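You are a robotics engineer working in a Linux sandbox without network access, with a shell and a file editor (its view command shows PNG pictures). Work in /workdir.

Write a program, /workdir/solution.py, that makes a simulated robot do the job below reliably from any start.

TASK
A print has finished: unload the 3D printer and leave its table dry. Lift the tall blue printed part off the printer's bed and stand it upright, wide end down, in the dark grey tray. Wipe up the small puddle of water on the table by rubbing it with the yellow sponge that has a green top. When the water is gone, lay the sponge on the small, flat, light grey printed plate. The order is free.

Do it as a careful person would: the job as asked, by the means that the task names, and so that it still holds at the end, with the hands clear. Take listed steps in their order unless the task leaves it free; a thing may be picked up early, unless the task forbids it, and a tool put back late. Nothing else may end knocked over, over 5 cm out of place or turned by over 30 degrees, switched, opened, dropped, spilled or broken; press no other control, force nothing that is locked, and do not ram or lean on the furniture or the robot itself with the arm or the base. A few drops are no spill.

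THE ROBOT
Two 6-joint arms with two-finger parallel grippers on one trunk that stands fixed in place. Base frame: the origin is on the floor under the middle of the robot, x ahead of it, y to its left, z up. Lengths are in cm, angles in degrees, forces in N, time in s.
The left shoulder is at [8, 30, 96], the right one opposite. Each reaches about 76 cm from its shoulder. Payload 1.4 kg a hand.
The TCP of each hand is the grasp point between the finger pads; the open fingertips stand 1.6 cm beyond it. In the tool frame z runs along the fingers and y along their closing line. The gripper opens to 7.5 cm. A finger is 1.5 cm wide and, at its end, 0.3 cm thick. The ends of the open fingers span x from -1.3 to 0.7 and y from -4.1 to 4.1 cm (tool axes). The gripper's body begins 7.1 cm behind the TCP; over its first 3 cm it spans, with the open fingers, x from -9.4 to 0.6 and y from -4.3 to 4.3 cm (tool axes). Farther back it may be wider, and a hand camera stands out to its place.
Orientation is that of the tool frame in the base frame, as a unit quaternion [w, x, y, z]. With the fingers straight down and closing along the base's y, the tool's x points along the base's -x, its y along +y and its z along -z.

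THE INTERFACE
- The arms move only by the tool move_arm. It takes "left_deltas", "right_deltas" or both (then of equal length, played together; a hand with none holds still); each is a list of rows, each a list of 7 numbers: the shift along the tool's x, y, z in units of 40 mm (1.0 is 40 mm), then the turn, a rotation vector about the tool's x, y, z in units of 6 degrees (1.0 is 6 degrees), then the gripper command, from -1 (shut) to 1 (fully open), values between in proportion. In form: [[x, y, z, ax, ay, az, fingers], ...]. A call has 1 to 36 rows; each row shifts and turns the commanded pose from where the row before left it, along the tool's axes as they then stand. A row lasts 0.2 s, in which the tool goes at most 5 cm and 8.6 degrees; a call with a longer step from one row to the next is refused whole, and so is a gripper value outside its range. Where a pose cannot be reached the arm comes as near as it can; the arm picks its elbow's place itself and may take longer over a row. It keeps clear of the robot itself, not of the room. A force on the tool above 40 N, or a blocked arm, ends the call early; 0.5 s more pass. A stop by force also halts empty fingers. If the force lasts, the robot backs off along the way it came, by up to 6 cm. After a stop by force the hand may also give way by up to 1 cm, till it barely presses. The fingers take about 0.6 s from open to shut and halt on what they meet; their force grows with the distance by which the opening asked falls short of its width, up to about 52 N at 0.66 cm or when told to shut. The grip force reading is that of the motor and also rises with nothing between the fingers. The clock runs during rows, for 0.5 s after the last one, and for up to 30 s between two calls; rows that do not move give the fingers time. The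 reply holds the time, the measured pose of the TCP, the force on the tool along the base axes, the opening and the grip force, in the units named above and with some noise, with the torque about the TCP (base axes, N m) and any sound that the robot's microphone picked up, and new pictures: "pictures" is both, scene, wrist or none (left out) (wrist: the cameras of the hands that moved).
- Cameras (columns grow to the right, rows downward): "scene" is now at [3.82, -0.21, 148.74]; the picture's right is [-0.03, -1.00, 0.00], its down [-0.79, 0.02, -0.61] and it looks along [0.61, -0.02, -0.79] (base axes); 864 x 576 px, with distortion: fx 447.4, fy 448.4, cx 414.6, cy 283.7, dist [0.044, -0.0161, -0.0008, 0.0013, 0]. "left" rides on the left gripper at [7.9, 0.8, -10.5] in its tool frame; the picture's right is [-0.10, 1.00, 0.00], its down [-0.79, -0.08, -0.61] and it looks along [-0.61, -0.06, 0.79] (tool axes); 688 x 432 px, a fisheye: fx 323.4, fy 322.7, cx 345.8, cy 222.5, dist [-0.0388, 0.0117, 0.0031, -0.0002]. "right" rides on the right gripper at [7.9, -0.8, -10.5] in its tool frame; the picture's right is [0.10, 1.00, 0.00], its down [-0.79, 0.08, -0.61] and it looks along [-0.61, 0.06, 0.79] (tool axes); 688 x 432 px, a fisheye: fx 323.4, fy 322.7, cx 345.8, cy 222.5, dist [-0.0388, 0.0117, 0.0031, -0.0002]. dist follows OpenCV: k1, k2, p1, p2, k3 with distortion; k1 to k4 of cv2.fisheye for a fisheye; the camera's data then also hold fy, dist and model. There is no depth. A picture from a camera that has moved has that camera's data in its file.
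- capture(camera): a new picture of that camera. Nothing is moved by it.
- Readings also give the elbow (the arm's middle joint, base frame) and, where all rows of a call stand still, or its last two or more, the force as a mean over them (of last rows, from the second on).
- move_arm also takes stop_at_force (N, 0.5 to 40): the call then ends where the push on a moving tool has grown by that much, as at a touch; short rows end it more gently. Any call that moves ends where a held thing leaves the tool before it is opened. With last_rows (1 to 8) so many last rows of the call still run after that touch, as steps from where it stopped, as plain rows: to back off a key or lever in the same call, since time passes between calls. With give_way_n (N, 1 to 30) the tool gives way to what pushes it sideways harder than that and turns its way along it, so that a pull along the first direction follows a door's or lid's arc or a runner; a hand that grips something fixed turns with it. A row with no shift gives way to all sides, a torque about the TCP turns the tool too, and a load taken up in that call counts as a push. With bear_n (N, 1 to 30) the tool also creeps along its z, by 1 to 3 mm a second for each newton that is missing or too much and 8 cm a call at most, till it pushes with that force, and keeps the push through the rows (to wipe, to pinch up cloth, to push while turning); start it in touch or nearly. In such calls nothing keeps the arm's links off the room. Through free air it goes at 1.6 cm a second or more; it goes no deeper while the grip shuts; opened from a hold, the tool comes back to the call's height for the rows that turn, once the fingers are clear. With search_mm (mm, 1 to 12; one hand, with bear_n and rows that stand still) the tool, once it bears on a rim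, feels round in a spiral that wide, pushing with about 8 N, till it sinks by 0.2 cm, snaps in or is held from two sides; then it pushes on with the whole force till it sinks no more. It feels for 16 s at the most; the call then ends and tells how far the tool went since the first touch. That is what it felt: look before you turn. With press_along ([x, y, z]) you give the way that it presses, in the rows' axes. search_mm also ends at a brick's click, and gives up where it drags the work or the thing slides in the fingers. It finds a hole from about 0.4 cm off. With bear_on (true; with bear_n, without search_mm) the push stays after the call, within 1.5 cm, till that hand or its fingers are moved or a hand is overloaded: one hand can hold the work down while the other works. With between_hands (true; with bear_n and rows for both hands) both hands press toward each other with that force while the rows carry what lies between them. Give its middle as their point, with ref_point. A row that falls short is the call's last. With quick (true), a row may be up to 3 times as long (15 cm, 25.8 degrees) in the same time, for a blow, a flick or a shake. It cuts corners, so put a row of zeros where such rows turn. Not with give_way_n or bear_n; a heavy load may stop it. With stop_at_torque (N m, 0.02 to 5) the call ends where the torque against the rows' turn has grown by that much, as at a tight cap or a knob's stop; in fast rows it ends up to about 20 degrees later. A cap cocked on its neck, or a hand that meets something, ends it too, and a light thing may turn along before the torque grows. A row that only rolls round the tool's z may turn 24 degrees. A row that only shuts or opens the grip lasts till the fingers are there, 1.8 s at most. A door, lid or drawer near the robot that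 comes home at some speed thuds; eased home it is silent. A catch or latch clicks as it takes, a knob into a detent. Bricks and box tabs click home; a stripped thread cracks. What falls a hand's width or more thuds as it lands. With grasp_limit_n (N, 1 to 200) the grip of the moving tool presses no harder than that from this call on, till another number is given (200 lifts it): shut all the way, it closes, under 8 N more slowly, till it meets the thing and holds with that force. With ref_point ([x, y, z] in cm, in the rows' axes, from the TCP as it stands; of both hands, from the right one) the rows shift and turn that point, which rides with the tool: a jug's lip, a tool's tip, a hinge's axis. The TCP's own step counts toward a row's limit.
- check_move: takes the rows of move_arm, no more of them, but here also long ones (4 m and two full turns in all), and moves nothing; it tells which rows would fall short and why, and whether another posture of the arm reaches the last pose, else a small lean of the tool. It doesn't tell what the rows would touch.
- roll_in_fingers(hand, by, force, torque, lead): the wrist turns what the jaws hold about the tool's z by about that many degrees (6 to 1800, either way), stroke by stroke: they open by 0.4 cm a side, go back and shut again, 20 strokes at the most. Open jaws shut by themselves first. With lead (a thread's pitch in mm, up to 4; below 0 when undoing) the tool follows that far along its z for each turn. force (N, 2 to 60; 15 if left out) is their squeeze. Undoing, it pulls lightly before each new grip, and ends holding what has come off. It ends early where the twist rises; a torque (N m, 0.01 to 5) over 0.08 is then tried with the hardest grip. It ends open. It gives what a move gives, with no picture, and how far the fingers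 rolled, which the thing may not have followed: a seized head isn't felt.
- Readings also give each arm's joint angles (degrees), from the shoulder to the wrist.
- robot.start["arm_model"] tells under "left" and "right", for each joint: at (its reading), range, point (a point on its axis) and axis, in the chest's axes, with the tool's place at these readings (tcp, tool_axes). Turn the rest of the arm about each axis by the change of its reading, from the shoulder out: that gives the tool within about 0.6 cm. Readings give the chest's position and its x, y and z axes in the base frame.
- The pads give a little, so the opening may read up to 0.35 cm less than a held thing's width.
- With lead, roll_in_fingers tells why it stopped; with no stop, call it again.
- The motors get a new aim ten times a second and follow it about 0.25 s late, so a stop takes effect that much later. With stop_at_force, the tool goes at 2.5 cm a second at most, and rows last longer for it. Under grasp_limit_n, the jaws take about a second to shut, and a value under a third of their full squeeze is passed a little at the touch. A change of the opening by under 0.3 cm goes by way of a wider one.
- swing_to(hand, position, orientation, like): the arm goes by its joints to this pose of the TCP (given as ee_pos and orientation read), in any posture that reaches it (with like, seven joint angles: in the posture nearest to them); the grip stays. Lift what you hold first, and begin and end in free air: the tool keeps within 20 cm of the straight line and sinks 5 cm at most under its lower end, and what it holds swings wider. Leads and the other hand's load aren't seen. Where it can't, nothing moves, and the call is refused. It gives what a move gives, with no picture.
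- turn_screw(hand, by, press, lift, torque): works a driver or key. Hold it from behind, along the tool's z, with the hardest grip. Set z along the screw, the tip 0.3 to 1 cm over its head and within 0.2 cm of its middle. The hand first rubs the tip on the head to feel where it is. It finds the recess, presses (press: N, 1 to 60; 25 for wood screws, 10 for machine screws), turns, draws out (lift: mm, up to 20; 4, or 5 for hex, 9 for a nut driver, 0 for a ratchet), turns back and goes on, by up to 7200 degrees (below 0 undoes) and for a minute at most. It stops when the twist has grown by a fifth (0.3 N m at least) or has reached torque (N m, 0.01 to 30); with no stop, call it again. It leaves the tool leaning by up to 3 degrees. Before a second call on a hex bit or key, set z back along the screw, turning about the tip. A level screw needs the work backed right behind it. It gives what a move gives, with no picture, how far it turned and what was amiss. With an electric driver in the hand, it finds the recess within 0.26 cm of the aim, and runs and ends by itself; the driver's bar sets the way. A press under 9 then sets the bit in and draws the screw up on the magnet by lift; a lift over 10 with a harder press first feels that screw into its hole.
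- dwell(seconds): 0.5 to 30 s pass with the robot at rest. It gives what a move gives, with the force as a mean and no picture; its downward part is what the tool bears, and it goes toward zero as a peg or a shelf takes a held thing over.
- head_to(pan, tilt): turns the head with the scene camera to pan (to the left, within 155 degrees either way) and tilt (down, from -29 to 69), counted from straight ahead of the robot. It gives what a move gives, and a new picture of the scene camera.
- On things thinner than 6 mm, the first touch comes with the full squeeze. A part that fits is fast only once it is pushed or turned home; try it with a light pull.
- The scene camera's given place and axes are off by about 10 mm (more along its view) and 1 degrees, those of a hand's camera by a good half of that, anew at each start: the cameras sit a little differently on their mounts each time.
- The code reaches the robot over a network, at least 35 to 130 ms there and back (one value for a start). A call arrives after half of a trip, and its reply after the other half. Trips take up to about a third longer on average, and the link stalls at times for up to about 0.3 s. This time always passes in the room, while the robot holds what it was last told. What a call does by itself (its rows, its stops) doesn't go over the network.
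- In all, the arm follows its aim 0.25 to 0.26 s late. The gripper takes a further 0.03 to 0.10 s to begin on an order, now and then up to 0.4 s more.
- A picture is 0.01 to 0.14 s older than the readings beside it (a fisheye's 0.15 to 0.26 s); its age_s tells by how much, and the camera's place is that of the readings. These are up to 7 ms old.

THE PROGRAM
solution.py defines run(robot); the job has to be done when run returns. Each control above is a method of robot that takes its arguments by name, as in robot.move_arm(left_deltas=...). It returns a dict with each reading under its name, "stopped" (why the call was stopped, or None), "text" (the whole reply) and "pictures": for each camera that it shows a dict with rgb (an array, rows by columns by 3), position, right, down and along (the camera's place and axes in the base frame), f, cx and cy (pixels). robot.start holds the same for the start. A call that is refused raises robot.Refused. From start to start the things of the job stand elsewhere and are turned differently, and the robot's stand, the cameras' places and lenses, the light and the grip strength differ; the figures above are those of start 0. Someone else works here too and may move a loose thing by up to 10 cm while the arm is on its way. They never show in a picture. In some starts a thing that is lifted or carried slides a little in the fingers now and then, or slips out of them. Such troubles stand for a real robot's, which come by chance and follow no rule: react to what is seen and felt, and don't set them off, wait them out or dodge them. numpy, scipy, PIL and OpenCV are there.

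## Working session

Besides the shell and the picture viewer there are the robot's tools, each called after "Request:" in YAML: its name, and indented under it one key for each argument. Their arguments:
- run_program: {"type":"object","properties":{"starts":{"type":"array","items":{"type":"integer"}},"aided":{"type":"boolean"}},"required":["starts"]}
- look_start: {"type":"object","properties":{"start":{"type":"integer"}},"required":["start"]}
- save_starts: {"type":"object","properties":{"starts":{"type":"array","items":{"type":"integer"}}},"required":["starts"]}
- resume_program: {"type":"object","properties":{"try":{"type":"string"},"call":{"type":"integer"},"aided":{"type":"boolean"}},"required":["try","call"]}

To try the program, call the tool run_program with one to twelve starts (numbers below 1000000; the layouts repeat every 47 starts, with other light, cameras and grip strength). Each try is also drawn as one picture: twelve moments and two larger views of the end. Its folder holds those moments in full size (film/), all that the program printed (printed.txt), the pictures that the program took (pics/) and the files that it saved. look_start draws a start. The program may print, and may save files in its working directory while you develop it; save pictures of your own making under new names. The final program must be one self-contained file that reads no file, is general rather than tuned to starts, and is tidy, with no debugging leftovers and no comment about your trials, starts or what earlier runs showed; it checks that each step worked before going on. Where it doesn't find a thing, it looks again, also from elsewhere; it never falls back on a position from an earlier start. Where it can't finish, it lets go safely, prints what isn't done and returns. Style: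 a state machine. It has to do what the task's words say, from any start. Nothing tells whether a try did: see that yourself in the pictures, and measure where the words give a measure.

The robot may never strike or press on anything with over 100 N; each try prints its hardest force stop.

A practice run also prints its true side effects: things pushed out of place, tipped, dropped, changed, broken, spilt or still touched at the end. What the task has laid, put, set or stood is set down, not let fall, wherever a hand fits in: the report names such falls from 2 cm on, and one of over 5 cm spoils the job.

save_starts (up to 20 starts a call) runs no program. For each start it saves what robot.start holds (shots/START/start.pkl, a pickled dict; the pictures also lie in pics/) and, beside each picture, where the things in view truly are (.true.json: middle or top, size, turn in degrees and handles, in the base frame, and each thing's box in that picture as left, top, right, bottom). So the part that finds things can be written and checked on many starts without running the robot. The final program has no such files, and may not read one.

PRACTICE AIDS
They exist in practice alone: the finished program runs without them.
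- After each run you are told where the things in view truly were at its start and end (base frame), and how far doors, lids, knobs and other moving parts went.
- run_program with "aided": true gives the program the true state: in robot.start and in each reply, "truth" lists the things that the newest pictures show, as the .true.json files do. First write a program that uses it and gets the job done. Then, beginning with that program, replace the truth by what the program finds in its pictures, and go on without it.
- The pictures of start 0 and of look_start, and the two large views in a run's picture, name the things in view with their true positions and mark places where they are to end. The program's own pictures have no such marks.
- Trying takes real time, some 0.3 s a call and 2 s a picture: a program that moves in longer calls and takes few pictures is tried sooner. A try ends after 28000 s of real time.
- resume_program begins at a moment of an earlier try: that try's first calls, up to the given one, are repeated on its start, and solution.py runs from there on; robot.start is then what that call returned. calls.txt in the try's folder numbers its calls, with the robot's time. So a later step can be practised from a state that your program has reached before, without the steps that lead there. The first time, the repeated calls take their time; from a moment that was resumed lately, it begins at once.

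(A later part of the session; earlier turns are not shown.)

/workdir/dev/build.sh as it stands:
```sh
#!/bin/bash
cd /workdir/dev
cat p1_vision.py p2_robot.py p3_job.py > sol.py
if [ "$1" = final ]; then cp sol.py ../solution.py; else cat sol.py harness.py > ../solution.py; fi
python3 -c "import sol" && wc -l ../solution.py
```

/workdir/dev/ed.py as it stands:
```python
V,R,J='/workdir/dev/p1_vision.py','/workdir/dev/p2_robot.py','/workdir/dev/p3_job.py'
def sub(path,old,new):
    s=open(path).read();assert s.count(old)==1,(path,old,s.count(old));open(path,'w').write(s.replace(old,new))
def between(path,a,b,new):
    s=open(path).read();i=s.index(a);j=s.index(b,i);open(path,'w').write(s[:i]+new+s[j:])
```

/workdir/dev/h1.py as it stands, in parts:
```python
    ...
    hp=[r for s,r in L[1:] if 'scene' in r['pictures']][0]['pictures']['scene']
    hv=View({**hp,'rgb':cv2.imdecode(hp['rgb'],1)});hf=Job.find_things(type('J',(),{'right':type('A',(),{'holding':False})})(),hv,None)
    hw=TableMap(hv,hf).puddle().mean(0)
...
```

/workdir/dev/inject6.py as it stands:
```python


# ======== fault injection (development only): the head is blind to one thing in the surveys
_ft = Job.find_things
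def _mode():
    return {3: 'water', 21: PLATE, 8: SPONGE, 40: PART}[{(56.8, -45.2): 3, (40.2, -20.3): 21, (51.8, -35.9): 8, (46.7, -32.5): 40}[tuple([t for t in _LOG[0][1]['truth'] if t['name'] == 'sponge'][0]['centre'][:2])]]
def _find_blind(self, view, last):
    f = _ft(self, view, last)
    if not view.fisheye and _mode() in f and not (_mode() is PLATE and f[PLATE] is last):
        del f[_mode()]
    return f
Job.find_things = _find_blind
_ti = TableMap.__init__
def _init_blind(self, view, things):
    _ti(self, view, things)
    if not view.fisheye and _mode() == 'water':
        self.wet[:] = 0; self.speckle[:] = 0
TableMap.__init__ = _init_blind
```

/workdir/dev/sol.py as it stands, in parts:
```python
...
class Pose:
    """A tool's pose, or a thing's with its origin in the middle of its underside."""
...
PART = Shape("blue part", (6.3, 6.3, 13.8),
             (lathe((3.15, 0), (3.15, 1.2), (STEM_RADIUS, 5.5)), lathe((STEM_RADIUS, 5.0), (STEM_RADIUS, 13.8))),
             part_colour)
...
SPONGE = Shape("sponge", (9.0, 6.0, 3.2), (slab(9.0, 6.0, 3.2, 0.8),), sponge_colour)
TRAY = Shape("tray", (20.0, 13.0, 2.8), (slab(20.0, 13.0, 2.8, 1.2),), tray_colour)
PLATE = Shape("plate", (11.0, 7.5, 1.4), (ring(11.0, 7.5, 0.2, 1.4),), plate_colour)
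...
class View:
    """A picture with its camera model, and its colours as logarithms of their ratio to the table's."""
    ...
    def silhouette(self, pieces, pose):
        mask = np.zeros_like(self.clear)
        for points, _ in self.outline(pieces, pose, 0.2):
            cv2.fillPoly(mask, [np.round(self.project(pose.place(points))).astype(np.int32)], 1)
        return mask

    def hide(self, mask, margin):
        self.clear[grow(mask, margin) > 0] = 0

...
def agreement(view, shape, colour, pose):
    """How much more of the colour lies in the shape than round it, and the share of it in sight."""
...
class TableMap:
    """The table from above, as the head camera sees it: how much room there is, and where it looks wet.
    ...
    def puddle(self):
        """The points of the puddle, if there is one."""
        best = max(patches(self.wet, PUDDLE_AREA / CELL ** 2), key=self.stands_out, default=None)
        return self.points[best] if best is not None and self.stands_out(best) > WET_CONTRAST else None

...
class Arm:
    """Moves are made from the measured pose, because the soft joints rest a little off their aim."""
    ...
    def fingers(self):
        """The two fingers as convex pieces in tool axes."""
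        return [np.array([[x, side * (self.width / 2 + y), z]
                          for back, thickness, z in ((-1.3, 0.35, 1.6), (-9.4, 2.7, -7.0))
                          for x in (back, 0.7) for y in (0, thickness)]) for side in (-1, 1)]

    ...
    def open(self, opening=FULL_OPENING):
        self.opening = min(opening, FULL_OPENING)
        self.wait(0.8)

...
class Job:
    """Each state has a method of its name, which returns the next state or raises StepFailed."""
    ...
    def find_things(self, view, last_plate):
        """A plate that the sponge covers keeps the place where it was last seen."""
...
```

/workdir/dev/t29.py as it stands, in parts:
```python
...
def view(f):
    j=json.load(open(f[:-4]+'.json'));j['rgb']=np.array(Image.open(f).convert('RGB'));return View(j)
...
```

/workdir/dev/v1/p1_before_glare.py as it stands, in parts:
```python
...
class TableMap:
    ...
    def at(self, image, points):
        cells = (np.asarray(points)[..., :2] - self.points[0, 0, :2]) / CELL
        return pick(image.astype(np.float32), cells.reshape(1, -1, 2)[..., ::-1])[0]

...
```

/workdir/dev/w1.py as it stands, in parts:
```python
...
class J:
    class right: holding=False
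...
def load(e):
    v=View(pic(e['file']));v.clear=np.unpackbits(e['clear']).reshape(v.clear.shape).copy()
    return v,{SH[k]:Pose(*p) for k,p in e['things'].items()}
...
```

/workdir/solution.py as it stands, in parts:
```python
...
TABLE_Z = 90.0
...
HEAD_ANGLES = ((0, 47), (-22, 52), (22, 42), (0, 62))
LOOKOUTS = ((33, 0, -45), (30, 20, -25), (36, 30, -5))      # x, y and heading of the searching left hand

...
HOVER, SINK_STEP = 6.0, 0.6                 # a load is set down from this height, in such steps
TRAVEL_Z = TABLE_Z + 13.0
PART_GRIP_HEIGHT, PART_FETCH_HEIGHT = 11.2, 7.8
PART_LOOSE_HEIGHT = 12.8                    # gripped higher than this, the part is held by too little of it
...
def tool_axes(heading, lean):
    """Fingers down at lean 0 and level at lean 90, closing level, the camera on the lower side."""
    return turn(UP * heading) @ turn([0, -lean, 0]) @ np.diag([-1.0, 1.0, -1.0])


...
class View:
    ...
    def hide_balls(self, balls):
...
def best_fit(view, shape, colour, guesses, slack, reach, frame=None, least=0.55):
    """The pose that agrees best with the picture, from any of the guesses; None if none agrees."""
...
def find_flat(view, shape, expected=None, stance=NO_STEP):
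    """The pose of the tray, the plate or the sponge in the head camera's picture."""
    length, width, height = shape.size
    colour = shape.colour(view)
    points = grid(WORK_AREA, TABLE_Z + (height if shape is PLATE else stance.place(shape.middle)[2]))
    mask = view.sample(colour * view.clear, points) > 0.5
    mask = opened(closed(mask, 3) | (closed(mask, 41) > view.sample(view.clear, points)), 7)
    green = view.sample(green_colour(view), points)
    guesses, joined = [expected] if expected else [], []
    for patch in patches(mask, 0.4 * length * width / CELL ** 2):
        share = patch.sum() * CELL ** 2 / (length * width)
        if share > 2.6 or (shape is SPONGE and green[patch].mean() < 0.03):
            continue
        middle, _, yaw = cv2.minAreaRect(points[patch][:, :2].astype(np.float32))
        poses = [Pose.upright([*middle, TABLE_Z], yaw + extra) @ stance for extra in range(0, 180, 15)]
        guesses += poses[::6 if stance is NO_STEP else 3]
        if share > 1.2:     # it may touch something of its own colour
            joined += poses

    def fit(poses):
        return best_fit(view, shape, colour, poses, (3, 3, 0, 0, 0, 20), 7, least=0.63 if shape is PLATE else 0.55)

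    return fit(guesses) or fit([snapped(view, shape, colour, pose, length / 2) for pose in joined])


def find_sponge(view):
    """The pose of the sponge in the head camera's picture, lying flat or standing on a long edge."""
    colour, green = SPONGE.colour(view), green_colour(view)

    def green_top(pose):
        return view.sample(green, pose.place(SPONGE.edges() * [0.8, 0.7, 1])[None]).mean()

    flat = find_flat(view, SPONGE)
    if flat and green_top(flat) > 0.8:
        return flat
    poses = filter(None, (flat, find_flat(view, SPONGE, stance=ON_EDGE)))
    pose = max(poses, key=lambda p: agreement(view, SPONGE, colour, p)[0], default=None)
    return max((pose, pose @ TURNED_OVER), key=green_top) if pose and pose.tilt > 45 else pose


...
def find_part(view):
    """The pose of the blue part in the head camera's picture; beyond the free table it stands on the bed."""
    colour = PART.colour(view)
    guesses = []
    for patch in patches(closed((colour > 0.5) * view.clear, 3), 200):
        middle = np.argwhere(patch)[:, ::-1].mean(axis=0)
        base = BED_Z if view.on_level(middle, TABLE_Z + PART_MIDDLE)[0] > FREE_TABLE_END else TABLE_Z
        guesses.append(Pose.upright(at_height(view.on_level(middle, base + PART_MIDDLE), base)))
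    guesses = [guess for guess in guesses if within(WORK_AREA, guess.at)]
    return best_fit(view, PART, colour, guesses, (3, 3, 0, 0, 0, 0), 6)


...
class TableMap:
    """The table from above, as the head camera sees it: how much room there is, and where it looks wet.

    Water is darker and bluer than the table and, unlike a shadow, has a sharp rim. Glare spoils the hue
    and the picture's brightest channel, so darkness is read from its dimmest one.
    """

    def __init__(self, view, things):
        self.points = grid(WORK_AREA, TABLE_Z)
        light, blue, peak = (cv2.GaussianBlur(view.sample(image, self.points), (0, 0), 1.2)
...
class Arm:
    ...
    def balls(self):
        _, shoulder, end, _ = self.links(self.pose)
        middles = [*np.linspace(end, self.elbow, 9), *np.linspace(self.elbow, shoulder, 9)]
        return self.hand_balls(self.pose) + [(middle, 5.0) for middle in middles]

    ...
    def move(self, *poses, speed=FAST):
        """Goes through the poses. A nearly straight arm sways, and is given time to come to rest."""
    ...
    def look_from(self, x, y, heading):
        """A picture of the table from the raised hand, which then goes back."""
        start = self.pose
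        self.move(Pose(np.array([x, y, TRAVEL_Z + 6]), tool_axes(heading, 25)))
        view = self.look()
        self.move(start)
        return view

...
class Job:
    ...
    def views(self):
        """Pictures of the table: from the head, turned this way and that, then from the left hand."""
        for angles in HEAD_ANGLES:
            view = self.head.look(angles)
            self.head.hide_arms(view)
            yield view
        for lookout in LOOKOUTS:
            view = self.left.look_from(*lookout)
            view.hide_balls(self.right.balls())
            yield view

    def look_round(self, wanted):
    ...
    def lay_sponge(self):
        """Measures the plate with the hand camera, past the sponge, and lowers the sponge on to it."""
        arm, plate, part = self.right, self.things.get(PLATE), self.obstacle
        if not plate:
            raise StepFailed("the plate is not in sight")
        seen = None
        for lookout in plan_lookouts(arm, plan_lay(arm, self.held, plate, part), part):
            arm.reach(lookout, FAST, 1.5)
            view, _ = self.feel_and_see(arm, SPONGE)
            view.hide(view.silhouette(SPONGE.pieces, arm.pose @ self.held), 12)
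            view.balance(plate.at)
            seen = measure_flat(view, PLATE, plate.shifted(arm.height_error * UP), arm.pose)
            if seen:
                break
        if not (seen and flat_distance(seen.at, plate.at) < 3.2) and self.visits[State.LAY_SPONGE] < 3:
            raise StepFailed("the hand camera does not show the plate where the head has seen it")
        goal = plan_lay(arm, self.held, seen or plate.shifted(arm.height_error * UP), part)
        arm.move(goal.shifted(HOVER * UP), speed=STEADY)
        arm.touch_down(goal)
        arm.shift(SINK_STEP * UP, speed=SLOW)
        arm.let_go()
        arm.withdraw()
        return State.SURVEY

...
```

Request:
run_program:
  starts: [21,3065,40,8,3,30]
  aided: true

```text
start 21: the program ran to its end; ended at 37 s after 19 calls; force stops 0; side effects: sponge was laid on the spill, not wiped over it; picture: runs/036_start21/film.png
truly, at the start (base frame, cm): blue printed part middle [76.0, 33.9, 105.8], turned -90.0 degrees; finished parts tray middle [58.3, 18.0, 91.4], turned -117.0 degrees; sponge middle [40.2, -20.3, 91.6]; grey printed plate middle [35.2, 14.3, 90.7], turned -44.0 degrees; hex key middle [60.0, 44.0, 90.2], turned -78.0 degrees; bed cleaner spray trigger middle [60.5, -56.7, 108.0], turned to -0.0 degrees (shut 0.0, open 20.0); bed cleaner spray middle [62.0, -54.0, 101.2], turned 60.0 degrees; pliers middle [42.2, 69.9, 90.8], turned -90.0 degrees; heat key middle [70.4, 9.3, 103.0], slid to -0.0 (shut 0.0, open 0.3); scrap tub middle [63.0, -27.0, 93.5], turned -90.0 degrees; print key middle [70.4, 9.3, 106.1], slid to -0.0 (shut 0.0, open 0.3)
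truly, at the end (base frame, cm): blue printed part middle [76.0, 33.9, 105.8], turned -90.0 degrees; finished parts tray middle [58.3, 18.0, 91.4], turned -117.0 degrees; sponge middle [40.2, -20.3, 91.6]; grey printed plate middle [35.2, 14.3, 90.7], turned -44.0 degrees; pliers middle [42.2, 69.9, 90.8], turned -90.0 degrees; bed cleaner spray trigger middle [60.5, -56.7, 108.0], turned to -0.0 degrees (shut 0.0, open 20.0); hex key middle [60.0, 44.0, 90.2], turned -78.0 degrees; bed cleaner spray middle [62.0, -54.0, 101.2], turned 60.0 degrees; printed gear middle [60.0, 70.0, 90.8], turned -90.0 degrees; printed test cube middle [63.5, 61.0, 91.0], turned 21.0 degrees
truly, parts that move: bed cleaner spray trigger turns from 0 (shut) to 20 (open) degrees: -0 at the start, -0 to -0 on the way, -0 at the end; heat key slides from 0 (shut) to 3 (open) mm: -0 at the start, -0 to -0 on the way, -0 at the end; print key slides from 0 (shut) to 3 (open) mm: -0 at the start, -0 to -0 on the way, -0 at the end; stop key slides from 0 (shut) to 3 (open) mm: -0 at the start, -0 to -0 on the way, -0 at the end; feed key slides from 0 (shut) to 3 (open) mm: -0 at the start, -0 to -0 on the way, -0 at the end; home key slides from 0 (shut) to 3 (open) mm: -0 at the start, -0 to -0 on the way, -0 at the end; bed key slides from 0 (shut) to 3 (open) mm: -0 at the start, -0 to -0 on the way, -0 at the end; printer power switch turns from -14 (shut) to 14 (open) degrees: 14 at the start, 14 to 14 on the way, 14 at the end
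blue p [-22.2   8.6  14.4] 0; sponge [ 27.6 -21.4   0.9] ; PREPARE 
Not done: nothing has been done.

start 3065: the program ran to its end; ended at 42 s after 22 calls; force stops 0; side effects: sponge was laid on the spill, not wiped over it; picture: runs/036_start3065/film.png
truly, at the start (base frame, cm): blue printed part middle [81.0, 28.9, 105.8], turned -90.0 degrees; finished parts tray middle [63.1, 10.0, 91.4], turned 171.0 degrees; sponge middle [45.0, -38.7, 91.6]; grey printed plate middle [43.6, 3.4, 90.7], turned -100.0 degrees; hex key middle [65.0, 39.0, 90.2], turned -78.0 degrees; scrap tub middle [68.0, -32.0, 93.5], turned -90.0 degrees; pliers middle [47.2, 64.9, 90.8], turned -90.0 degrees
truly, at the end (base frame, cm): blue printed part middle [81.0, 28.9, 105.8], turned -90.0 degrees; finished parts tray middle [63.1, 10.0, 91.4], turned 171.0 degrees; sponge middle [45.0, -38.7, 91.6]; grey printed plate middle [43.6, 3.4, 90.7], turned -100.0 degrees; pliers middle [47.2, 64.9, 90.8], turned -90.0 degrees; bed cleaner spray trigger middle [65.5, -61.7, 108.0], turned to -0.0 degrees (shut 0.0, open 20.0)
truly, parts that move: bed cleaner spray trigger turns from 0 (shut) to 20 (open) degrees: -0 at the start, -0 to -0 on the way, -0 at the end; stop key slides from 0 (shut) to 3 (open) mm: -0 at the start, -0 to -0 on the way, -0 at the end; print key slides from 0 (shut) to 3 (open) mm: -0 at the start, -0 to -0 on the way, -0 at the end; feed key slides from 0 (shut) to 3 (open) mm: -0 at the start, -0 to -0 on the way, -0 at the end; heat key slides from 0 (shut) to 3 (open) mm: -0 at the start, -0 to -0 on the way, -0 at the end; home key slides from 0 (shut) to 3 (open) mm: -0 at the start, -0 to -0 on the way, -0 at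 the end; bed key slides from 0 (shut) to 3 (open) mm: -0 at the start, -0 to -0 on the way, -0 at the end
blue p [-14.7 -21.5  14.4] 0; sponge [41.2  8.7  0.9] ; PREPARE 
Not done: nothing has been done.

start 40: the program ran to its end; ended at 37 s after 19 calls; force stops 0; side effects: sponge was laid on the spill, not wiped over it; picture: runs/036_start40/film.png
truly, at the start (base frame, cm): blue printed part middle [76.0, 28.9, 105.8], turned -90.0 degrees; finished parts tray middle [60.1, 3.1, 91.4], turned 87.0 degrees; sponge middle [46.7, -32.5, 91.6]; grey printed plate middle [44.4, 0.0, 90.7], turned -37.0 degrees; hex key middle [60.0, 39.0, 90.2], turned -78.0 degrees; pliers middle [42.2, 64.9, 90.8], turned -90.0 degrees; bed cleaner spray trigger middle [60.5, -61.7, 108.0], turned to -0.0 degrees (shut 0.0, open 20.0); bed cleaner spray middle [62.0, -59.0, 101.2], turned 60.0 degrees; scrap tub middle [63.0, -32.0, 93.5], turned -90.0 degrees; printed test cube middle [63.5, 56.0, 91.0], turned 21.0 degrees
truly, at the end (base frame, cm): blue printed part middle [76.0, 28.9, 105.8], turned -90.0 degrees; finished parts tray middle [60.1, 3.1, 91.4], turned 87.0 degrees; sponge middle [46.7, -32.5, 91.6]; grey printed plate middle [44.4, 0.0, 90.7], turned -37.0 degrees; pliers middle [42.2, 64.9, 90.8], turned -90.0 degrees; bed cleaner spray trigger middle [60.5, -61.7, 108.0], turned to -0.0 degrees (shut 0.0, open 20.0); bed cleaner spray middle [62.0, -59.0, 101.2], turned 60.0 degrees; printed gear middle [60.0, 65.0, 90.8], turned -90.0 degrees; hex key middle [60.0, 39.0, 90.2], turned -78.0 degrees; printed test cube middle [63.5, 56.0, 91.0], turned 21.0 degrees
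truly, parts that move: bed cleaner spray trigger turns from 0 (shut) to 20 (open) degrees: -0 at the start, -0 to -0 on the way, -0 at the end; stop key slides from 0 (shut) to 3 (open) mm: -0 at the start, -0 to -0 on the way, -0 at the end; print key slides from 0 (shut) to 3 (open) mm: -0 at the start, -0 to -0 on the way, -0 at the end; feed key slides from 0 (shut) to 3 (open) mm: -0 at the start, -0 to -0 on the way, -0 at the end; heat key slides from 0 (shut) to 3 (open) mm: -0 at the start, -0 to -0 on the way, -0 at the end; home key slides from 0 (shut) to 3 (open) mm: -0 at the start, -0 to -0 on the way, -0 at the end; bed key slides from 0 (shut) to 3 (open) mm: -0 at the start, -0 to -0 on the way, -0 at the end; printer power switch turns from -14 (shut) to 14 (open) degrees: 14 at the start, 14 to 14 on the way, 14 at the end
blue p [ 26.6 -14.5  14.4] 0; sponge [ 21.4 -24.6   0.9] ; PREPARE 
Not done: nothing has been done.

start 8: the program ran to its end; ended at 38 s after 19 calls; force stops 0; side effects: sponge was laid on the spill, not wiped over it; picture: runs/036_start8/film.png
truly, at the start (base frame, cm): blue printed part middle [76.0, 23.9, 105.8], turned -90.0 degrees; finished parts tray middle [56.2, 7.5, 91.4], turned 97.0 degrees; sponge middle [51.8, -35.9, 91.6]; grey printed plate middle [33.8, -9.1, 90.7], turned 93.0 degrees; hex key middle [60.0, 34.0, 90.2], turned -78.0 degrees; pliers middle [42.2, 59.9, 90.8], turned -90.0 degrees; printed test cube middle [63.5, 51.0, 91.0], turned 21.0 degrees; scrap tub middle [63.0, -37.0, 93.5], turned -90.0 degrees; bed cleaner spray trigger middle [60.5, -66.7, 108.0], turned to -0.0 degrees (shut 0.0, open 20.0); bed cleaner spray middle [62.0, -64.0, 101.2], turned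 60.0 degrees; printed gear middle [60.0, 60.0, 90.8], turned -90.0 degrees
truly, at the end (base frame, cm): blue printed part middle [76.0, 23.9, 105.8], turned -90.0 degrees; finished parts tray middle [56.2, 7.5, 91.4], turned 97.0 degrees; sponge middle [51.8, -35.9, 91.6]; grey printed plate middle [33.8, -9.1, 90.7], turned 93.0 degrees; pliers middle [42.2, 59.9, 90.8], turned -90.0 degrees; printed gear middle [60.0, 60.0, 90.8], turned -90.0 degrees; bed cleaner spray trigger middle [60.5, -66.7, 108.0], turned to -0.0 degrees (shut 0.0, open 20.0); bed cleaner spray middle [62.0, -64.0, 101.2], turned 60.0 degrees; printed test cube middle [63.5, 51.0, 91.0], turned 21.0 degrees
truly, parts that move: bed cleaner spray trigger turns from 0 (shut) to 20 (open) degrees: -0 at the start, -0 to -0 on the way, -0 at the end; print key slides from 0 (shut) to 3 (open) mm: -0 at the start, -0 to -0 on the way, -0 at the end; stop key slides from 0 (shut) to 3 (open) mm: -0 at the start, -0 to -0 on the way, -0 at the end; heat key slides from 0 (shut) to 3 (open) mm: -0 at the start, -0 to -0 on the way, -0 at the end; feed key slides from 0 (shut) to 3 (open) mm: -0 at the start, -0 to -0 on the way, -0 at the end; bed key slides from 0 (shut) to 3 (open) mm: -0 at the start, -0 to -0 on the way, -0 at the end; home key slides from 0 (shut) to 3 (open) mm: -0 at the start, -0 to -0 on the way, -0 at the end; printer power switch turns from -14 (shut) to 14 (open) degrees: 14 at the start, 14 to 14 on the way, 14 at the end
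blue p [ 13.9 -21.7  14.4] 0; sponge [-27.7 -16.6   0.9] ; PREPARE 
Not done: nothing has been done.

start 3: the program ran to its end; ended at 43 s after 22 calls; force stops 0; side effects: sponge was laid on the spill, not wiped over it; picture: runs/036_start3/film.png
truly, at the start (base frame, cm): blue printed part middle [81.0, 23.9, 105.8], turned -90.0 degrees; finished parts tray middle [65.2, 1.6, 91.4], turned 103.0 degrees; sponge middle [56.8, -45.2, 91.6]; grey printed plate middle [51.0, -5.2, 90.7], turned -86.0 degrees; hex key middle [65.0, 34.0, 90.2], turned -78.0 degrees; pliers middle [47.2, 59.9, 90.8], turned -90.0 degrees; scrap tub middle [68.0, -37.0, 93.5], turned -90.0 degrees; printed test cube middle [68.5, 51.0, 91.0], turned 21.0 degrees
truly, at the end (base frame, cm): blue printed part middle [81.0, 23.9, 105.8], turned -90.0 degrees; finished parts tray middle [65.2, 1.6, 91.4], turned 103.0 degrees; sponge middle [56.8, -45.2, 91.6]; grey printed plate middle [51.0, -5.2, 90.7], turned -86.0 degrees; pliers middle [47.2, 59.9, 90.8], turned -90.0 degrees
truly, parts that move: print key slides from 0 (shut) to 3 (open) mm: -0 at the start, -0 to -0 on the way, -0 at the end; stop key slides from 0 (shut) to 3 (open) mm: -0 at the start, -0 to -0 on the way, -0 at the end; heat key slides from 0 (shut) to 3 (open) mm: -0 at the start, -0 to -0 on the way, -0 at the end; feed key slides from 0 (shut) to 3 (open) mm: -0 at the start, -0 to -0 on the way, -0 at the end
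blue p [ 18.2 -20.4  14.4] 0; sponge [40.3  3.   0.9] ; PREPARE 
Not done: nothing has been done.

start 30: the program ran to its end; ended at 37 s after 19 calls; force stops 0; side effects: sponge was laid on the spill, not wiped over it; picture: runs/036_start30/film.png
truly, at the start (base frame, cm): blue printed part middle [76.0, 28.9, 105.8], turned -90.0 degrees; finished parts tray middle [56.5, 3.0, 91.4], turned -119.0 degrees; sponge middle [45.8, -39.7, 91.6]; grey printed plate middle [39.1, 10.4, 90.7], turned 95.0 degrees; hex key middle [60.0, 39.0, 90.2], turned -78.0 degrees; pliers middle [42.2, 64.9, 90.8], turned -90.0 degrees; bed cleaner spray trigger middle [60.5, -61.7, 108.0], turned to -0.0 degrees (shut 0.0, open 20.0); bed cleaner spray middle [62.0, -59.0, 101.2], turned 60.0 degrees; scrap tub middle [63.0, -32.0, 93.5], turned -90.0 degrees; printed test cube middle [63.5, 56.0, 91.0], turned 21.0 degrees
truly, at the end (base frame, cm): blue printed part middle [76.0, 28.9, 105.8], turned -90.0 degrees; finished parts tray middle [56.5, 3.0, 91.4], turned -119.0 degrees; sponge middle [45.8, -39.7, 91.6]; grey printed plate middle [39.1, 10.4, 90.7], turned 95.0 degrees; pliers middle [42.2, 64.9, 90.8], turned -90.0 degrees; bed cleaner spray trigger middle [60.5, -61.7, 108.0], turned to -0.0 degrees (shut 0.0, open 20.0); bed cleaner spray middle [62.0, -59.0, 101.2], turned 60.0 degrees; printed gear middle [60.0, 65.0, 90.8], turned -90.0 degrees; hex key middle [60.0, 39.0, 90.2], turned -78.0 degrees; printed test cube middle [63.5, 56.0, 91.0], turned 21.0 degrees
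truly, parts that move: bed cleaner spray trigger turns from 0 (shut) to 20 (open) degrees: -0 at the start, -0 to -0 on the way, -0 at the end; stop key slides from 0 (shut) to 3 (open) mm: -0 at the start, -0 to -0 on the way, -0 at the end; print key slides from 0 (shut) to 3 (open) mm: -0 at the start, -0 to -0 on the way, -0 at the end; feed key slides from 0 (shut) to 3 (open) mm: -0 at the start, -0 to -0 on the way, -0 at the end; heat key slides from 0 (shut) to 3 (open) mm: -0 at the start, -0 to -0 on the way, -0 at the end; home key slides from 0 (shut) to 3 (open) mm: -0 at the start, -0 to -0 on the way, -0 at the end; bed key slides from 0 (shut) to 3 (open) mm: -0 at the start, -0 to -0 on the way, -0 at the end; printer power switch turns from -14 (shut) to 14 (open) degrees: 14 at the start, 14 to 14 on the way, 14 at the end
blue p [-32.1   4.5  14.4] 0; sponge [-50.5  -2.3   0.9] ; PREPARE 
Not done: nothing has been done.
```

```bash
cd /workdir/dev && sed -i "s#runs/034_\*#runs/036_*#; s#{k.name:(q.at\[:2\]-T\[N\[k\]\]\['centre'\]\[:2\]).round(1).tolist() for k,q in f.items()}#{k.name[:6]:(q.at[:2]-T[N[k]]['centre'][:2]).round(1).tolist()+[round(agreement(v0,k,k.colour(v0),q)[0],2)] for k,q in f.items()}#; s#^        f=Job.find#        import copy;v0=copy.deepcopy(v)\n        f=Job.find#; s#(430,270)#(400,250)#" h1.py && python3 h1.py
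```

```text
6_start21 0 {'sponge': [3.2, -1.9, 0.75], 'tray': [0.8, -1.2, 0.92]} (array([ 0.5, -1.5]), 33.5)
6_start21 1 {} None
6_start21 2 {'blue p': [3.6, 0.2, 0.85], 'tray': [1.9, -0.5, 0.91]} (array([0.3, 0.6]), 30.5625)
36_start3 0 {'sponge': [2.6, 0.4, 0.89], 'tray': [-0.5, 1.2, 0.83], 'plate': [-0.2, 0.7, 0.94]} (array([ 0.7, -0.6]), 29.0625)
36_start3 1 {} None
36_start3 2 {'blue p': [-1.4, 2.2, 0.75], 'tray': [1.7, 1.0, 0.82], 'plate': [1.9, 0.5, 0.92]} None
6_start30 0 {'sponge': [-1.1, -0.0, 0.89], 'tray': [0.9, -1.1, 0.92]} (array([-0.1, -1.2]), 27.875)
6_start30 1 {} None
6_start30 2 {'blue p': [-1.3, -1.0, 0.76], 'tray': [-1.3, -0.0, 0.8], 'plate': [-0.9, 1.5, 0.88]} None
start3065 0 {'sponge': [-0.7, -3.2, 0.83], 'tray': [1.3, -2.4, 0.88], 'plate': [0.4, -1.6, 0.96]} None
start3065 1 {} None
start3065 2 {'blue p': [2.9, -2.1, 0.83], 'tray': [0.8, -1.6, 0.83], 'plate': [-0.3, -0.3, 0.95]} (array([-0.2, -2.1]), 34.375)
6_start40 0 {'sponge': [3.1, -2.3, 0.73], 'tray': [7.0, -2.4, 0.67], 'plate': [2.8, -2.0, 0.74]} (array([ 4.3, -3.2]), 31.0625)
6_start40 1 {} None
6_start40 2 {'blue p': [3.9, -1.7, 0.76], 'tray': [-0.6, 0.2, 0.77], 'plate': [-1.5, 2.6, 0.9]} None
36_start8 0 {'blue p': [0.3, -1.0, 0.57], 'sponge': [0.4, -0.5, 0.88], 'tray': [1.6, -0.5, 0.93], 'plate': [0.6, 0.2, 0.91]} (array([-2.1, -0.4]), 30.375)
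36_start8 1 {} None
36_start8 2 {'blue p': [-1.1, -0.1, 0.75], 'tray': [-0.3, 0.5, 0.83]} None
```

View /workdir/dev/z.jpg

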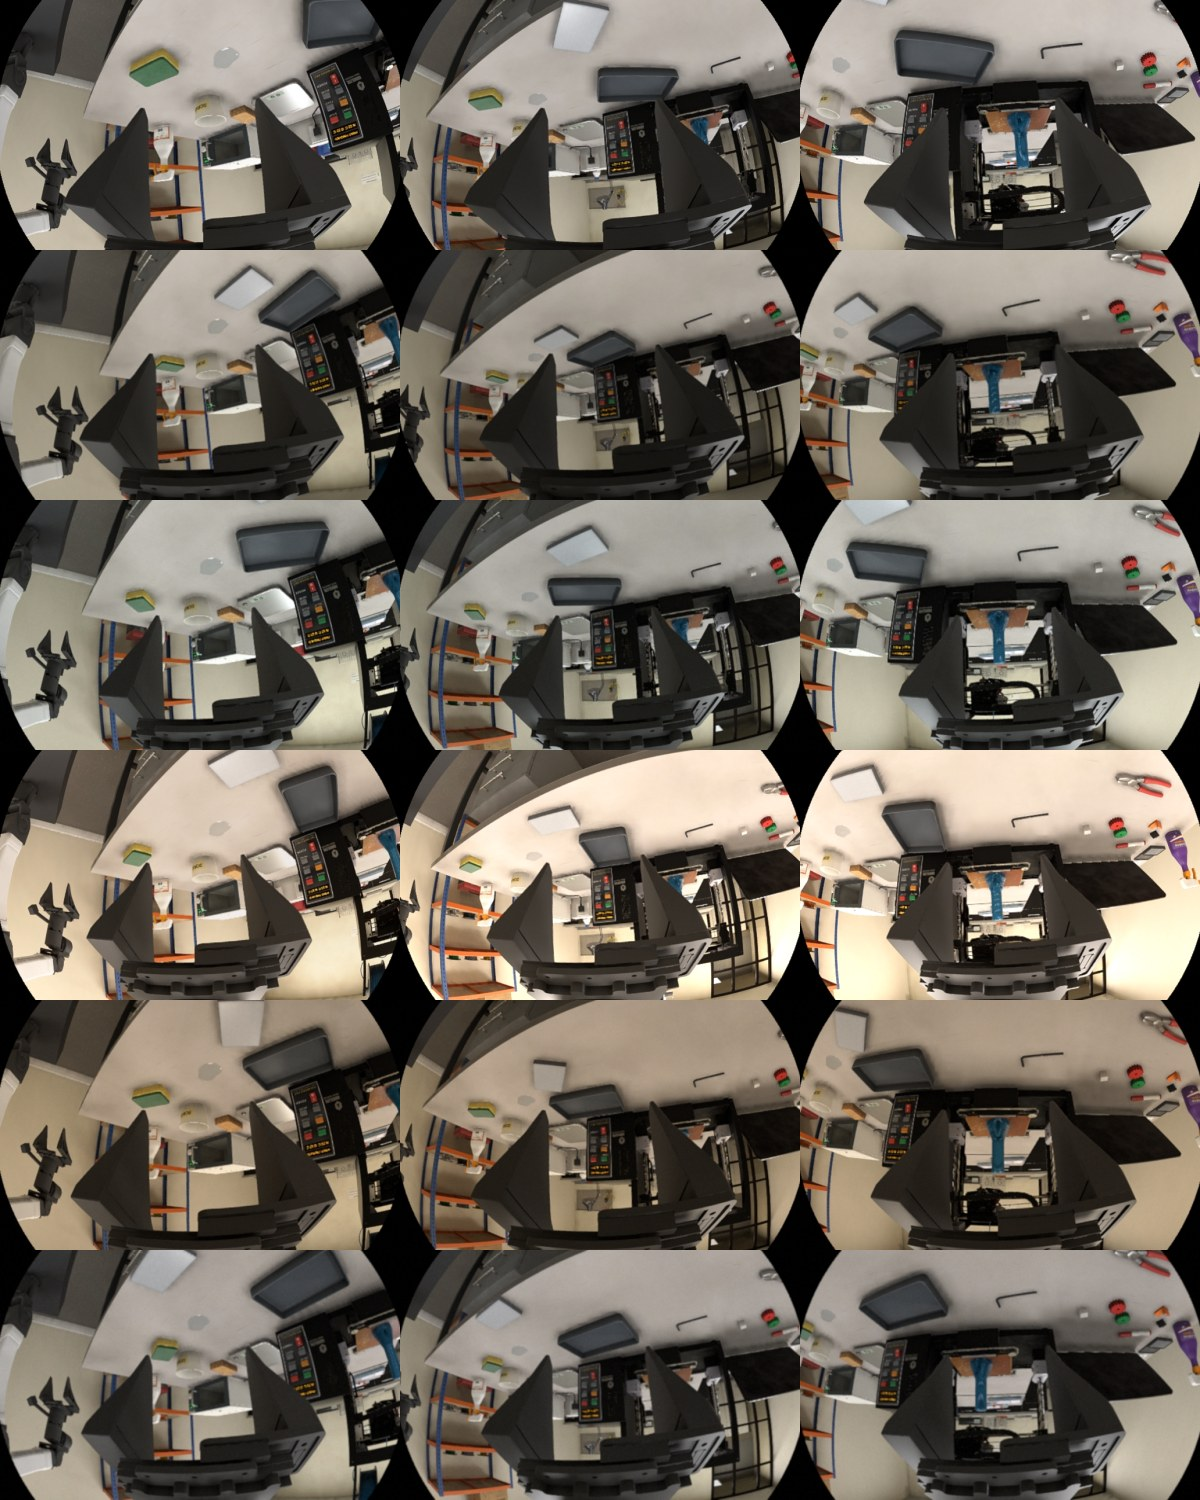

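```bash
cd /workdir/dev && cat > h2.py <<'EOF'
import glob,pickle,cv2,numpy as np,sys,copy
from sol import *
np.set_printoptions(precision=1,suppress=True)
N={PART:'blue printed part',TRAY:'finished parts tray',SPONGE:'sponge',PLATE:'grey printed plate'}
J_=type('J',(),{'right':type('A',(),{'holding':False})})()
for d in sorted(glob.glob('/workdir/runs/036_*')):
    L=pickle.load(open(d+'/log.pkl','rb'));T={t['name']:t for t in L[0][1]['truth']};k=0
    hp=[r for s,r in L[1:] if 'scene' in r['pictures']][0]['pictures']['scene']
    hv=View({**hp,'rgb':cv2.imdecode(hp['rgb'],1)});hw=TableMap(hv,Job.find_things(J_,hv,None)).puddle().mean(0)
    for s,r in L[1:]:
        if 'corr' not in r: continue
        p=r['pictures']['left'];p={**p,'rgb':cv2.imdecode(p['rgb'],1)}
        a=Arm(type('R',(),{'start':r}),'left')
        v=View(p,Pose(r['corr'][0],np.eye(3)));v.hide(v.silhouette(a.fingers(),a.pose),5)
        old=np.unpackbits(r['corr'][1])[:v.clear.size].mean();new=v.clear.mean();v0=copy.deepcopy(v)
        f=Job.find_things(J_,v,None);w=TableMap(v,f).puddle()
        print(d[-9:],k,f'clear {old:.2f}->{new:.2f}',{s.name[:6]:(q.at[:2]-T[N[s]]['centre'][:2]).round(1).tolist()+[round(agreement(v0,s,s.colour(v0),q)[0],2)] for s,q in f.items()},None if w is None else ((w.mean(0)-hw)[:2],len(w)/16));k+=1
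EOF
python3 h2.py
```

```text
6_start21 0 clear 0.41->0.66 {'sponge': [0.9, -3.9, 0.66], 'tray': [0.8, -1.2, 0.92]} (array([ 0.5, -1.5]), 33.125)
6_start21 1 clear 0.00->0.66 {'sponge': [-0.6, -1.2, 0.66], 'tray': [2.6, -1.4, 0.86], 'plate': [1.2, -1.1, 0.89]} (array([ 1.9, -2. ]), 35.9375)
6_start21 2 clear 0.66->0.66 {'blue p': [3.6, 0.2, 0.85], 'tray': [1.9, -0.5, 0.91]} (array([0.3, 0.6]), 30.5625)
36_start3 0 clear 0.48->0.67 {'sponge': [2.6, 0.4, 0.89], 'tray': [-0.5, 1.2, 0.83], 'plate': [-0.2, 0.7, 0.94]} (array([ 0.7, -0.5]), 28.375)
36_start3 1 clear 0.05->0.67 {'sponge': [3.5, 0.7, 0.6], 'tray': [0.9, 2.0, 0.83], 'plate': [1.2, 1.4, 0.91]} None
36_start3 2 clear 0.67->0.67 {'blue p': [-1.4, 2.2, 0.75], 'tray': [1.7, 1.0, 0.82], 'plate': [1.9, 0.5, 0.92]} None
6_start30 0 clear 0.53->0.71 {'sponge': [-1.1, -0.0, 0.89], 'tray': [0.9, -1.1, 0.92]} (array([-0.1, -1.2]), 28.0)
6_start30 1 clear 0.26->0.71 {'sponge': [-2.7, 2.7, 0.78], 'tray': [-0.3, -0.4, 0.83], 'plate': [-0.3, -0.0, 0.94]} (array([-1.9,  0.4]), 25.6875)
6_start30 2 clear 0.71->0.71 {'blue p': [-1.3, -1.0, 0.76], 'tray': [-1.3, -0.0, 0.8], 'plate': [-0.9, 1.5, 0.88]} None
start3065 0 clear 0.54->0.71 {'sponge': [-0.7, -3.2, 0.83], 'tray': [1.3, -2.4, 0.88], 'plate': [0.4, -1.6, 0.96]} None
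start3065 1 clear 0.27->0.71 {'sponge': [-1.7, 1.7, 0.64], 'tray': [1.6, -2.7, 0.84], 'plate': [0.4, -1.7, 0.94]} (array([ 1. , -3.9]), 35.8125)
start3065 2 clear 0.71->0.71 {'blue p': [2.9, -2.1, 0.83], 'tray': [0.8, -1.6, 0.83], 'plate': [-0.3, -0.3, 0.95]} (array([-0.2, -2.1]), 34.375)
6_start40 0 clear 0.47->0.68 {'sponge': [0.4, -3.4, 0.75], 'tray': [7.0, -2.4, 0.67], 'plate': [2.8, -2.0, 0.74]} (array([ 4.3, -3.2]), 31.125)
6_start40 1 clear 0.02->0.68 {'sponge': [-1.6, 0.7, 0.86], 'tray': [3.0, -2.6, 0.75], 'plate': [1.0, -0.8, 0.9]} (array([ 2. , -1.2]), 28.0)
6_start40 2 clear 0.68->0.68 {'blue p': [3.9, -1.7, 0.76], 'tray': [-0.6, 0.2, 0.77], 'plate': [-1.5, 2.6, 0.9]} None
36_start8 0 clear 0.51->0.69 {'blue p': [0.3, -1.0, 0.57], 'sponge': [0.4, -0.5, 0.88], 'tray': [1.6, -0.5, 0.93], 'plate': [0.6, 0.2, 0.91]} (array([-2.1, -0.5]), 30.9375)
36_start8 1 clear 0.11->0.69 {'sponge': [-1.5, 2.6, 0.76], 'tray': [0.9, -0.1, 0.87], 'plate': [-0.1, 1.2, 0.91]} (array([-3.6,  1.7]), 25.75)
36_start8 2 clear 0.69->0.69 {'blue p': [-1.1, -0.1, 0.75], 'tray': [-0.3, 0.5, 0.83]} None
```

```bash
cd /workdir/dev && python3 - <<'EOF'
from ed import *
sub(V,'LOOKOUTS = ((33, 0, -45), (30, 20, -25), (36, 30, -5))      # x, y and heading of the searching left hand','LOOKOUTS = ((32, 0, -45), (26, 20, -20), (40, 30, 0))   # x, y and heading of the searching left hand')
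sub(R,'self.move(Pose(np.array([x, y, TRAVEL_Z + 6]), tool_axes(heading, 25)))','self.move(Pose(np.array([x, y, LOOKOUT_Z]), tool_axes(heading, 35)))')
sub(V,'TRAVEL_Z = TABLE_Z + 13.0\n','TRAVEL_Z, LOOKOUT_Z = TABLE_Z + 13.0, TABLE_Z + 24.0\n')
sub(J,'''            view = self.left.look_from(*lookout)
            view.hide_balls(self.right.balls())
            yield view
''','''            yield self.left.look_from(*lookout)
''')
sub(V,'''        return best_fit(view, shape, colour, poses, (3, 3, 0, 0, 0, 20), 7, least=0.63 if shape is PLATE else 0.55)
''','''        least = 0.55 if shape is not PLATE else 0.78 if view.fisheye else 0.63
        return best_fit(view, shape, colour, poses, (3, 3, 0, 0, 0, 20), 7, least=least)
''')
sub(V,'''"""The pose of the tray, the plate or the sponge in the head camera's picture."""''','''"""The pose of the tray, the plate or the sponge in a picture of the table."""''')
sub(V,'''"""The pose of the sponge in the head camera's picture, lying flat or standing on a long edge."""''','''"""The pose of the sponge in a picture of the table, lying flat or standing on a long edge."""''')
sub(V,'''"""The pose of the blue part in the head camera's picture; beyond the free table it stands on the bed."""''','''"""The pose of the blue part in a picture of the table; beyond the free table it stands on the bed."""''')
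sub(V,'''"""The table from above, as the head camera sees it: how much room there is, and where it looks wet.''','''"""The table from above, as one picture shows it: how much room there is, and where it looks wet.''')
sub(J,'the hand camera does not show the plate where the head has seen it','the hand camera does not show the plate where it was seen from afar')
EOF
./build.sh && cat inject6.py >> ../solution.py
```

```text
1576 ../solution.py
```

Request:
run_program:
  starts: [3,21,8,40]
  aided: true

```text
start 3: the program ran to its end; ended at 320 s after 167 calls; force stops 0; side effects: none; picture: runs/037_start3/film.png
truly, at the start (base frame, cm): blue printed part middle [81.0, 23.9, 105.8], turned -90.0 degrees; finished parts tray middle [65.2, 1.6, 91.4], turned 103.0 degrees; sponge middle [56.8, -45.2, 91.6]; grey printed plate middle [51.0, -5.2, 90.7], turned -86.0 degrees; hex key middle [65.0, 34.0, 90.2], turned -78.0 degrees; pliers middle [47.2, 59.9, 90.8], turned -90.0 degrees; scrap tub middle [68.0, -37.0, 93.5], turned -90.0 degrees; printed test cube middle [68.5, 51.0, 91.0], turned 21.0 degrees
truly, at the end (base frame, cm): blue printed part middle [65.0, 5.2, 97.3], turned -141.0 degrees; finished parts tray middle [65.2, 1.6, 91.4], turned 103.0 degrees; sponge middle [51.2, -4.9, 93.0]; grey printed plate middle [51.1, -5.2, 90.7], turned -87.0 degrees; pliers middle [47.2, 59.9, 90.8], turned -90.0 degrees; printed gear middle [65.0, 60.0, 90.8], turned -90.0 degrees
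truly, parts that move: print key slides from 0 (shut) to 3 (open) mm: -0 at the start, -0 to -0 on the way, -0 at the end; stop key slides from 0 (shut) to 3 (open) mm: -0 at the start, -0 to -0 on the way, -0 at the end; heat key slides from 0 (shut) to 3 (open) mm: -0 at the start, -0 to -0 on the way, -0 at the end; feed key slides from 0 (shut) to 3 (open) mm: -0 at the start, -0 to -0 on the way, -0 at the end; print bed slides from 0 (shut) to 170 (open) mm: 170 at the start, 170 to 170 on the way, 170 at the end; head cable chain slides from 0 (shut) to 55 (open) mm: 0 at the start, 0 to 0 on the way, 0 at the end; printer gantry slides from 0 (shut) to 168 (open) mm: 0 at the start, 0 to 0.3 on the way, 0.3 at the end; bed key slides from 0 (shut) to 3 (open) mm: -0 at the start, -0 to -0 on the way, -0 at the end
blue p [ 3.6 -0.6  5.9] 0; sponge [-0.3  0.1  2.3] ; PREPARE SURVEY APPROACH_PART GRASP_PART LIFT_PART REGRIP_PART GRASP_PART LIFT_PART SET_PART SURVEY sponge-ok 
The job is done.

start 21: the program ran to its end; ended at 276 s after 145 calls; force stops 0; side effects: none; picture: runs/037_start21/film.png
truly, at the start (base frame, cm): blue printed part middle [76.0, 33.9, 105.8], turned -90.0 degrees; finished parts tray middle [58.3, 18.0, 91.4], turned -117.0 degrees; sponge middle [40.2, -20.3, 91.6]; grey printed plate middle [35.2, 14.3, 90.7], turned -44.0 degrees; hex key middle [60.0, 44.0, 90.2], turned -78.0 degrees; bed cleaner spray trigger middle [60.5, -56.7, 108.0], turned to -0.0 degrees (shut 0.0, open 20.0); bed cleaner spray middle [62.0, -54.0, 101.2], turned 60.0 degrees; pliers middle [42.2, 69.9, 90.8], turned -90.0 degrees; heat key middle [70.4, 9.3, 103.0], slid to -0.0 (shut 0.0, open 0.3); scrap tub middle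 [63.0, -27.0, 93.5], turned -90.0 degrees; print key middle [70.4, 9.3, 106.1], slid to -0.0 (shut 0.0, open 0.3)
truly, at the end (base frame, cm): blue printed part middle [59.1, 18.3, 97.3], turned -116.0 degrees; finished parts tray middle [58.3, 18.0, 91.4], turned -117.0 degrees; sponge middle [34.7, 14.8, 93.0]; grey printed plate middle [35.3, 14.5, 90.7], turned -44.0 degrees; pliers middle [42.2, 69.9, 90.8], turned -90.0 degrees; bed cleaner spray trigger middle [60.5, -56.7, 108.0], turned to -0.0 degrees (shut 0.0, open 20.0); hex key middle [60.0, 44.0, 90.2], turned -78.0 degrees; bed cleaner spray middle [62.0, -54.0, 101.2], turned 60.0 degrees; printed gear middle [60.0, 70.0, 90.8], turned -90.0 degrees; printed test cube middle [63.5, 61.0, 91.0], turned 21.0 degrees
truly, parts that move: bed cleaner spray trigger turns from 0 (shut) to 20 (open) degrees: -0 at the start, -0 to -0 on the way, -0 at the end; heat key slides from 0 (shut) to 3 (open) mm: -0 at the start, -0 to -0 on the way, -0 at the end; print key slides from 0 (shut) to 3 (open) mm: -0 at the start, -0 to -0 on the way, -0 at the end; stop key slides from 0 (shut) to 3 (open) mm: -0 at the start, -0 to -0 on the way, -0 at the end; feed key slides from 0 (shut) to 3 (open) mm: -0 at the start, -0 to -0 on the way, -0 at the end; home key slides from 0 (shut) to 3 (open) mm: -0 at the start, -0 to -0 on the way, -0 at the end; bed key slides from 0 (shut) to 3 (open) mm: -0 at the start, -0 to -0 on the way, -0 at the end; printer power switch turns from -14 (shut) to 14 (open) degrees: 14 at the start, 14 to 14 on the way, 14 at the end
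blue p [-0.6  0.6  5.9] 0; sponge [-0.6 -0.2  2.3] ; part-ok sponge-ok 
The job is done.

start 8: the program ran to its end; ended at 228 s after 126 calls; force stops 0; side effects: none; picture: runs/037_start8/film.png
truly, at the start (base frame, cm): blue printed part middle [76.0, 23.9, 105.8], turned -90.0 degrees; finished parts tray middle [56.2, 7.5, 91.4], turned 97.0 degrees; sponge middle [51.8, -35.9, 91.6]; grey printed plate middle [33.8, -9.1, 90.7], turned 93.0 degrees; hex key middle [60.0, 34.0, 90.2], turned -78.0 degrees; pliers middle [42.2, 59.9, 90.8], turned -90.0 degrees; printed test cube middle [63.5, 51.0, 91.0], turned 21.0 degrees; scrap tub middle [63.0, -37.0, 93.5], turned -90.0 degrees; bed cleaner spray trigger middle [60.5, -66.7, 108.0], turned to -0.0 degrees (shut 0.0, open 20.0); bed cleaner spray middle [62.0, -64.0, 101.2], turned 60.0 degrees; printed gear middle [60.0, 60.0, 90.8], turned -90.0 degrees
truly, at the end (base frame, cm): blue printed part middle [56.2, 7.8, 97.3], turned -109.0 degrees; finished parts tray middle [56.2, 7.5, 91.4], turned 97.0 degrees; sponge middle [34.1, -9.3, 93.0]; grey printed plate middle [33.8, -9.1, 90.7], turned 93.0 degrees; pliers middle [42.2, 59.9, 90.8], turned -90.0 degrees; printed gear middle [60.0, 60.0, 90.8], turned -90.0 degrees; bed cleaner spray trigger middle [60.5, -66.7, 108.0], turned to -0.0 degrees (shut 0.0, open 20.0); bed cleaner spray middle [62.0, -64.0, 101.2], turned 60.0 degrees; printed test cube middle [63.5, 51.0, 91.0], turned 21.0 degrees; failed print middle [59.1, 77.2, 91.3], turned -16.0 degrees; hex key middle [60.0, 34.0, 90.2], turned -78.0 degrees
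truly, parts that move: bed cleaner spray trigger turns from 0 (shut) to 20 (open) degrees: -0 at the start, -0 to -0 on the way, -0 at the end; print key slides from 0 (shut) to 3 (open) mm: -0 at the start, -0 to -0 on the way, -0 at the end; stop key slides from 0 (shut) to 3 (open) mm: -0 at the start, -0 to -0 on the way, -0 at the end; heat key slides from 0 (shut) to 3 (open) mm: -0 at the start, -0 to -0 on the way, -0 at the end; feed key slides from 0 (shut) to 3 (open) mm: -0 at the start, -0 to -0 on the way, -0 at the end; bed key slides from 0 (shut) to 3 (open) mm: -0 at the start, -0 to -0 on the way, -0 at the end; home key slides from 0 (shut) to 3 (open) mm: -0 at the start, -0 to -0 on the way, -0 at the end; printer power switch turns from -14 (shut) to 14 (open) degrees: 14 at the start, 14 to 14 on the way, 14 at the end
blue p [ 0.3 -0.   5.9] 0; sponge [-0.2 -0.3  2.3] ; part-ok sponge-ok 
The job is done.

start 40: the program ran to its end; ended at 678 s after 366 calls; force stops 0; side effects: none; picture: runs/037_start40/film.png
truly, at the start (base frame, cm): blue printed part middle [76.0, 28.9, 105.8], turned -90.0 degrees; finished parts tray middle [60.1, 3.1, 91.4], turned 87.0 degrees; sponge middle [46.7, -32.5, 91.6]; grey printed plate middle [44.4, 0.0, 90.7], turned -37.0 degrees; hex key middle [60.0, 39.0, 90.2], turned -78.0 degrees; pliers middle [42.2, 64.9, 90.8], turned -90.0 degrees; bed cleaner spray trigger middle [60.5, -61.7, 108.0], turned to -0.0 degrees (shut 0.0, open 20.0); bed cleaner spray middle [62.0, -59.0, 101.2], turned 60.0 degrees; scrap tub middle [63.0, -32.0, 93.5], turned -90.0 degrees; printed test cube middle [63.5, 56.0, 91.0], turned 21.0 degrees
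truly, at the end (base frame, cm): blue printed part middle [59.7, 3.1, 97.3], turned -168.0 degrees; finished parts tray middle [60.1, 3.1, 91.4], turned 87.0 degrees; sponge middle [43.9, 0.3, 93.0]; grey printed plate middle [44.4, 0.0, 90.7], turned -37.0 degrees; pliers middle [42.2, 64.9, 90.8], turned -90.0 degrees; bed cleaner spray trigger middle [60.5, -61.7, 108.0], turned to -0.0 degrees (shut 0.0, open 20.0); printed gear middle [60.0, 65.0, 90.8], turned -90.0 degrees; bed cleaner spray middle [62.0, -59.0, 101.2], turned 60.0 degrees; hex key middle [60.0, 39.0, 90.2], turned -78.0 degrees; printed test cube middle [63.5, 56.0, 91.0], turned 21.0 degrees
truly, parts that move: bed cleaner spray trigger turns from 0 (shut) to 20 (open) degrees: -0 at the start, -0 to -0 on the way, -0 at the end; stop key slides from 0 (shut) to 3 (open) mm: -0 at the start, -0 to -0 on the way, -0 at the end; print key slides from 0 (shut) to 3 (open) mm: -0 at the start, -0 to -0 on the way, -0 at the end; feed key slides from 0 (shut) to 3 (open) mm: -0 at the start, -0 to -0 on the way, -0 at the end; heat key slides from 0 (shut) to 3 (open) mm: -0 at the start, -0 to -0 on the way, -0 at the end; home key slides from 0 (shut) to 3 (open) mm: -0 at the start, -0 to -0 on the way, -0 at the end; bed key slides from 0 (shut) to 3 (open) mm: -0 at the start, -0 to -0 on the way, -0 at the end; printer power switch turns from -14 (shut) to 14 (open) degrees: 14 at the start, 14 to 14 on the way, 14 at the end
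blue p [-0.   0.4  5.9] 0; sponge [-0.6 -0.1  2.3] ; part-ok APPROACH_PART GRASP_PART LIFT_PART REGRIP_PART GRASP_PART LIFT_PART SET_PART SURVEY APPROACH_PART GRASP_PART LIFT_PART SET_PART SURVEY APPROACH_PART GRASP_PART LIFT_PART SET_PART SURVEY sponge-ok APPROACH_PART GRASP_PART LIFT_PART SET_PART SURVEY APPROACH_PART GRASP_PART LIFT_PART SET_PART SURVEY 
Not done: the blue part does not stand in the tray.
```

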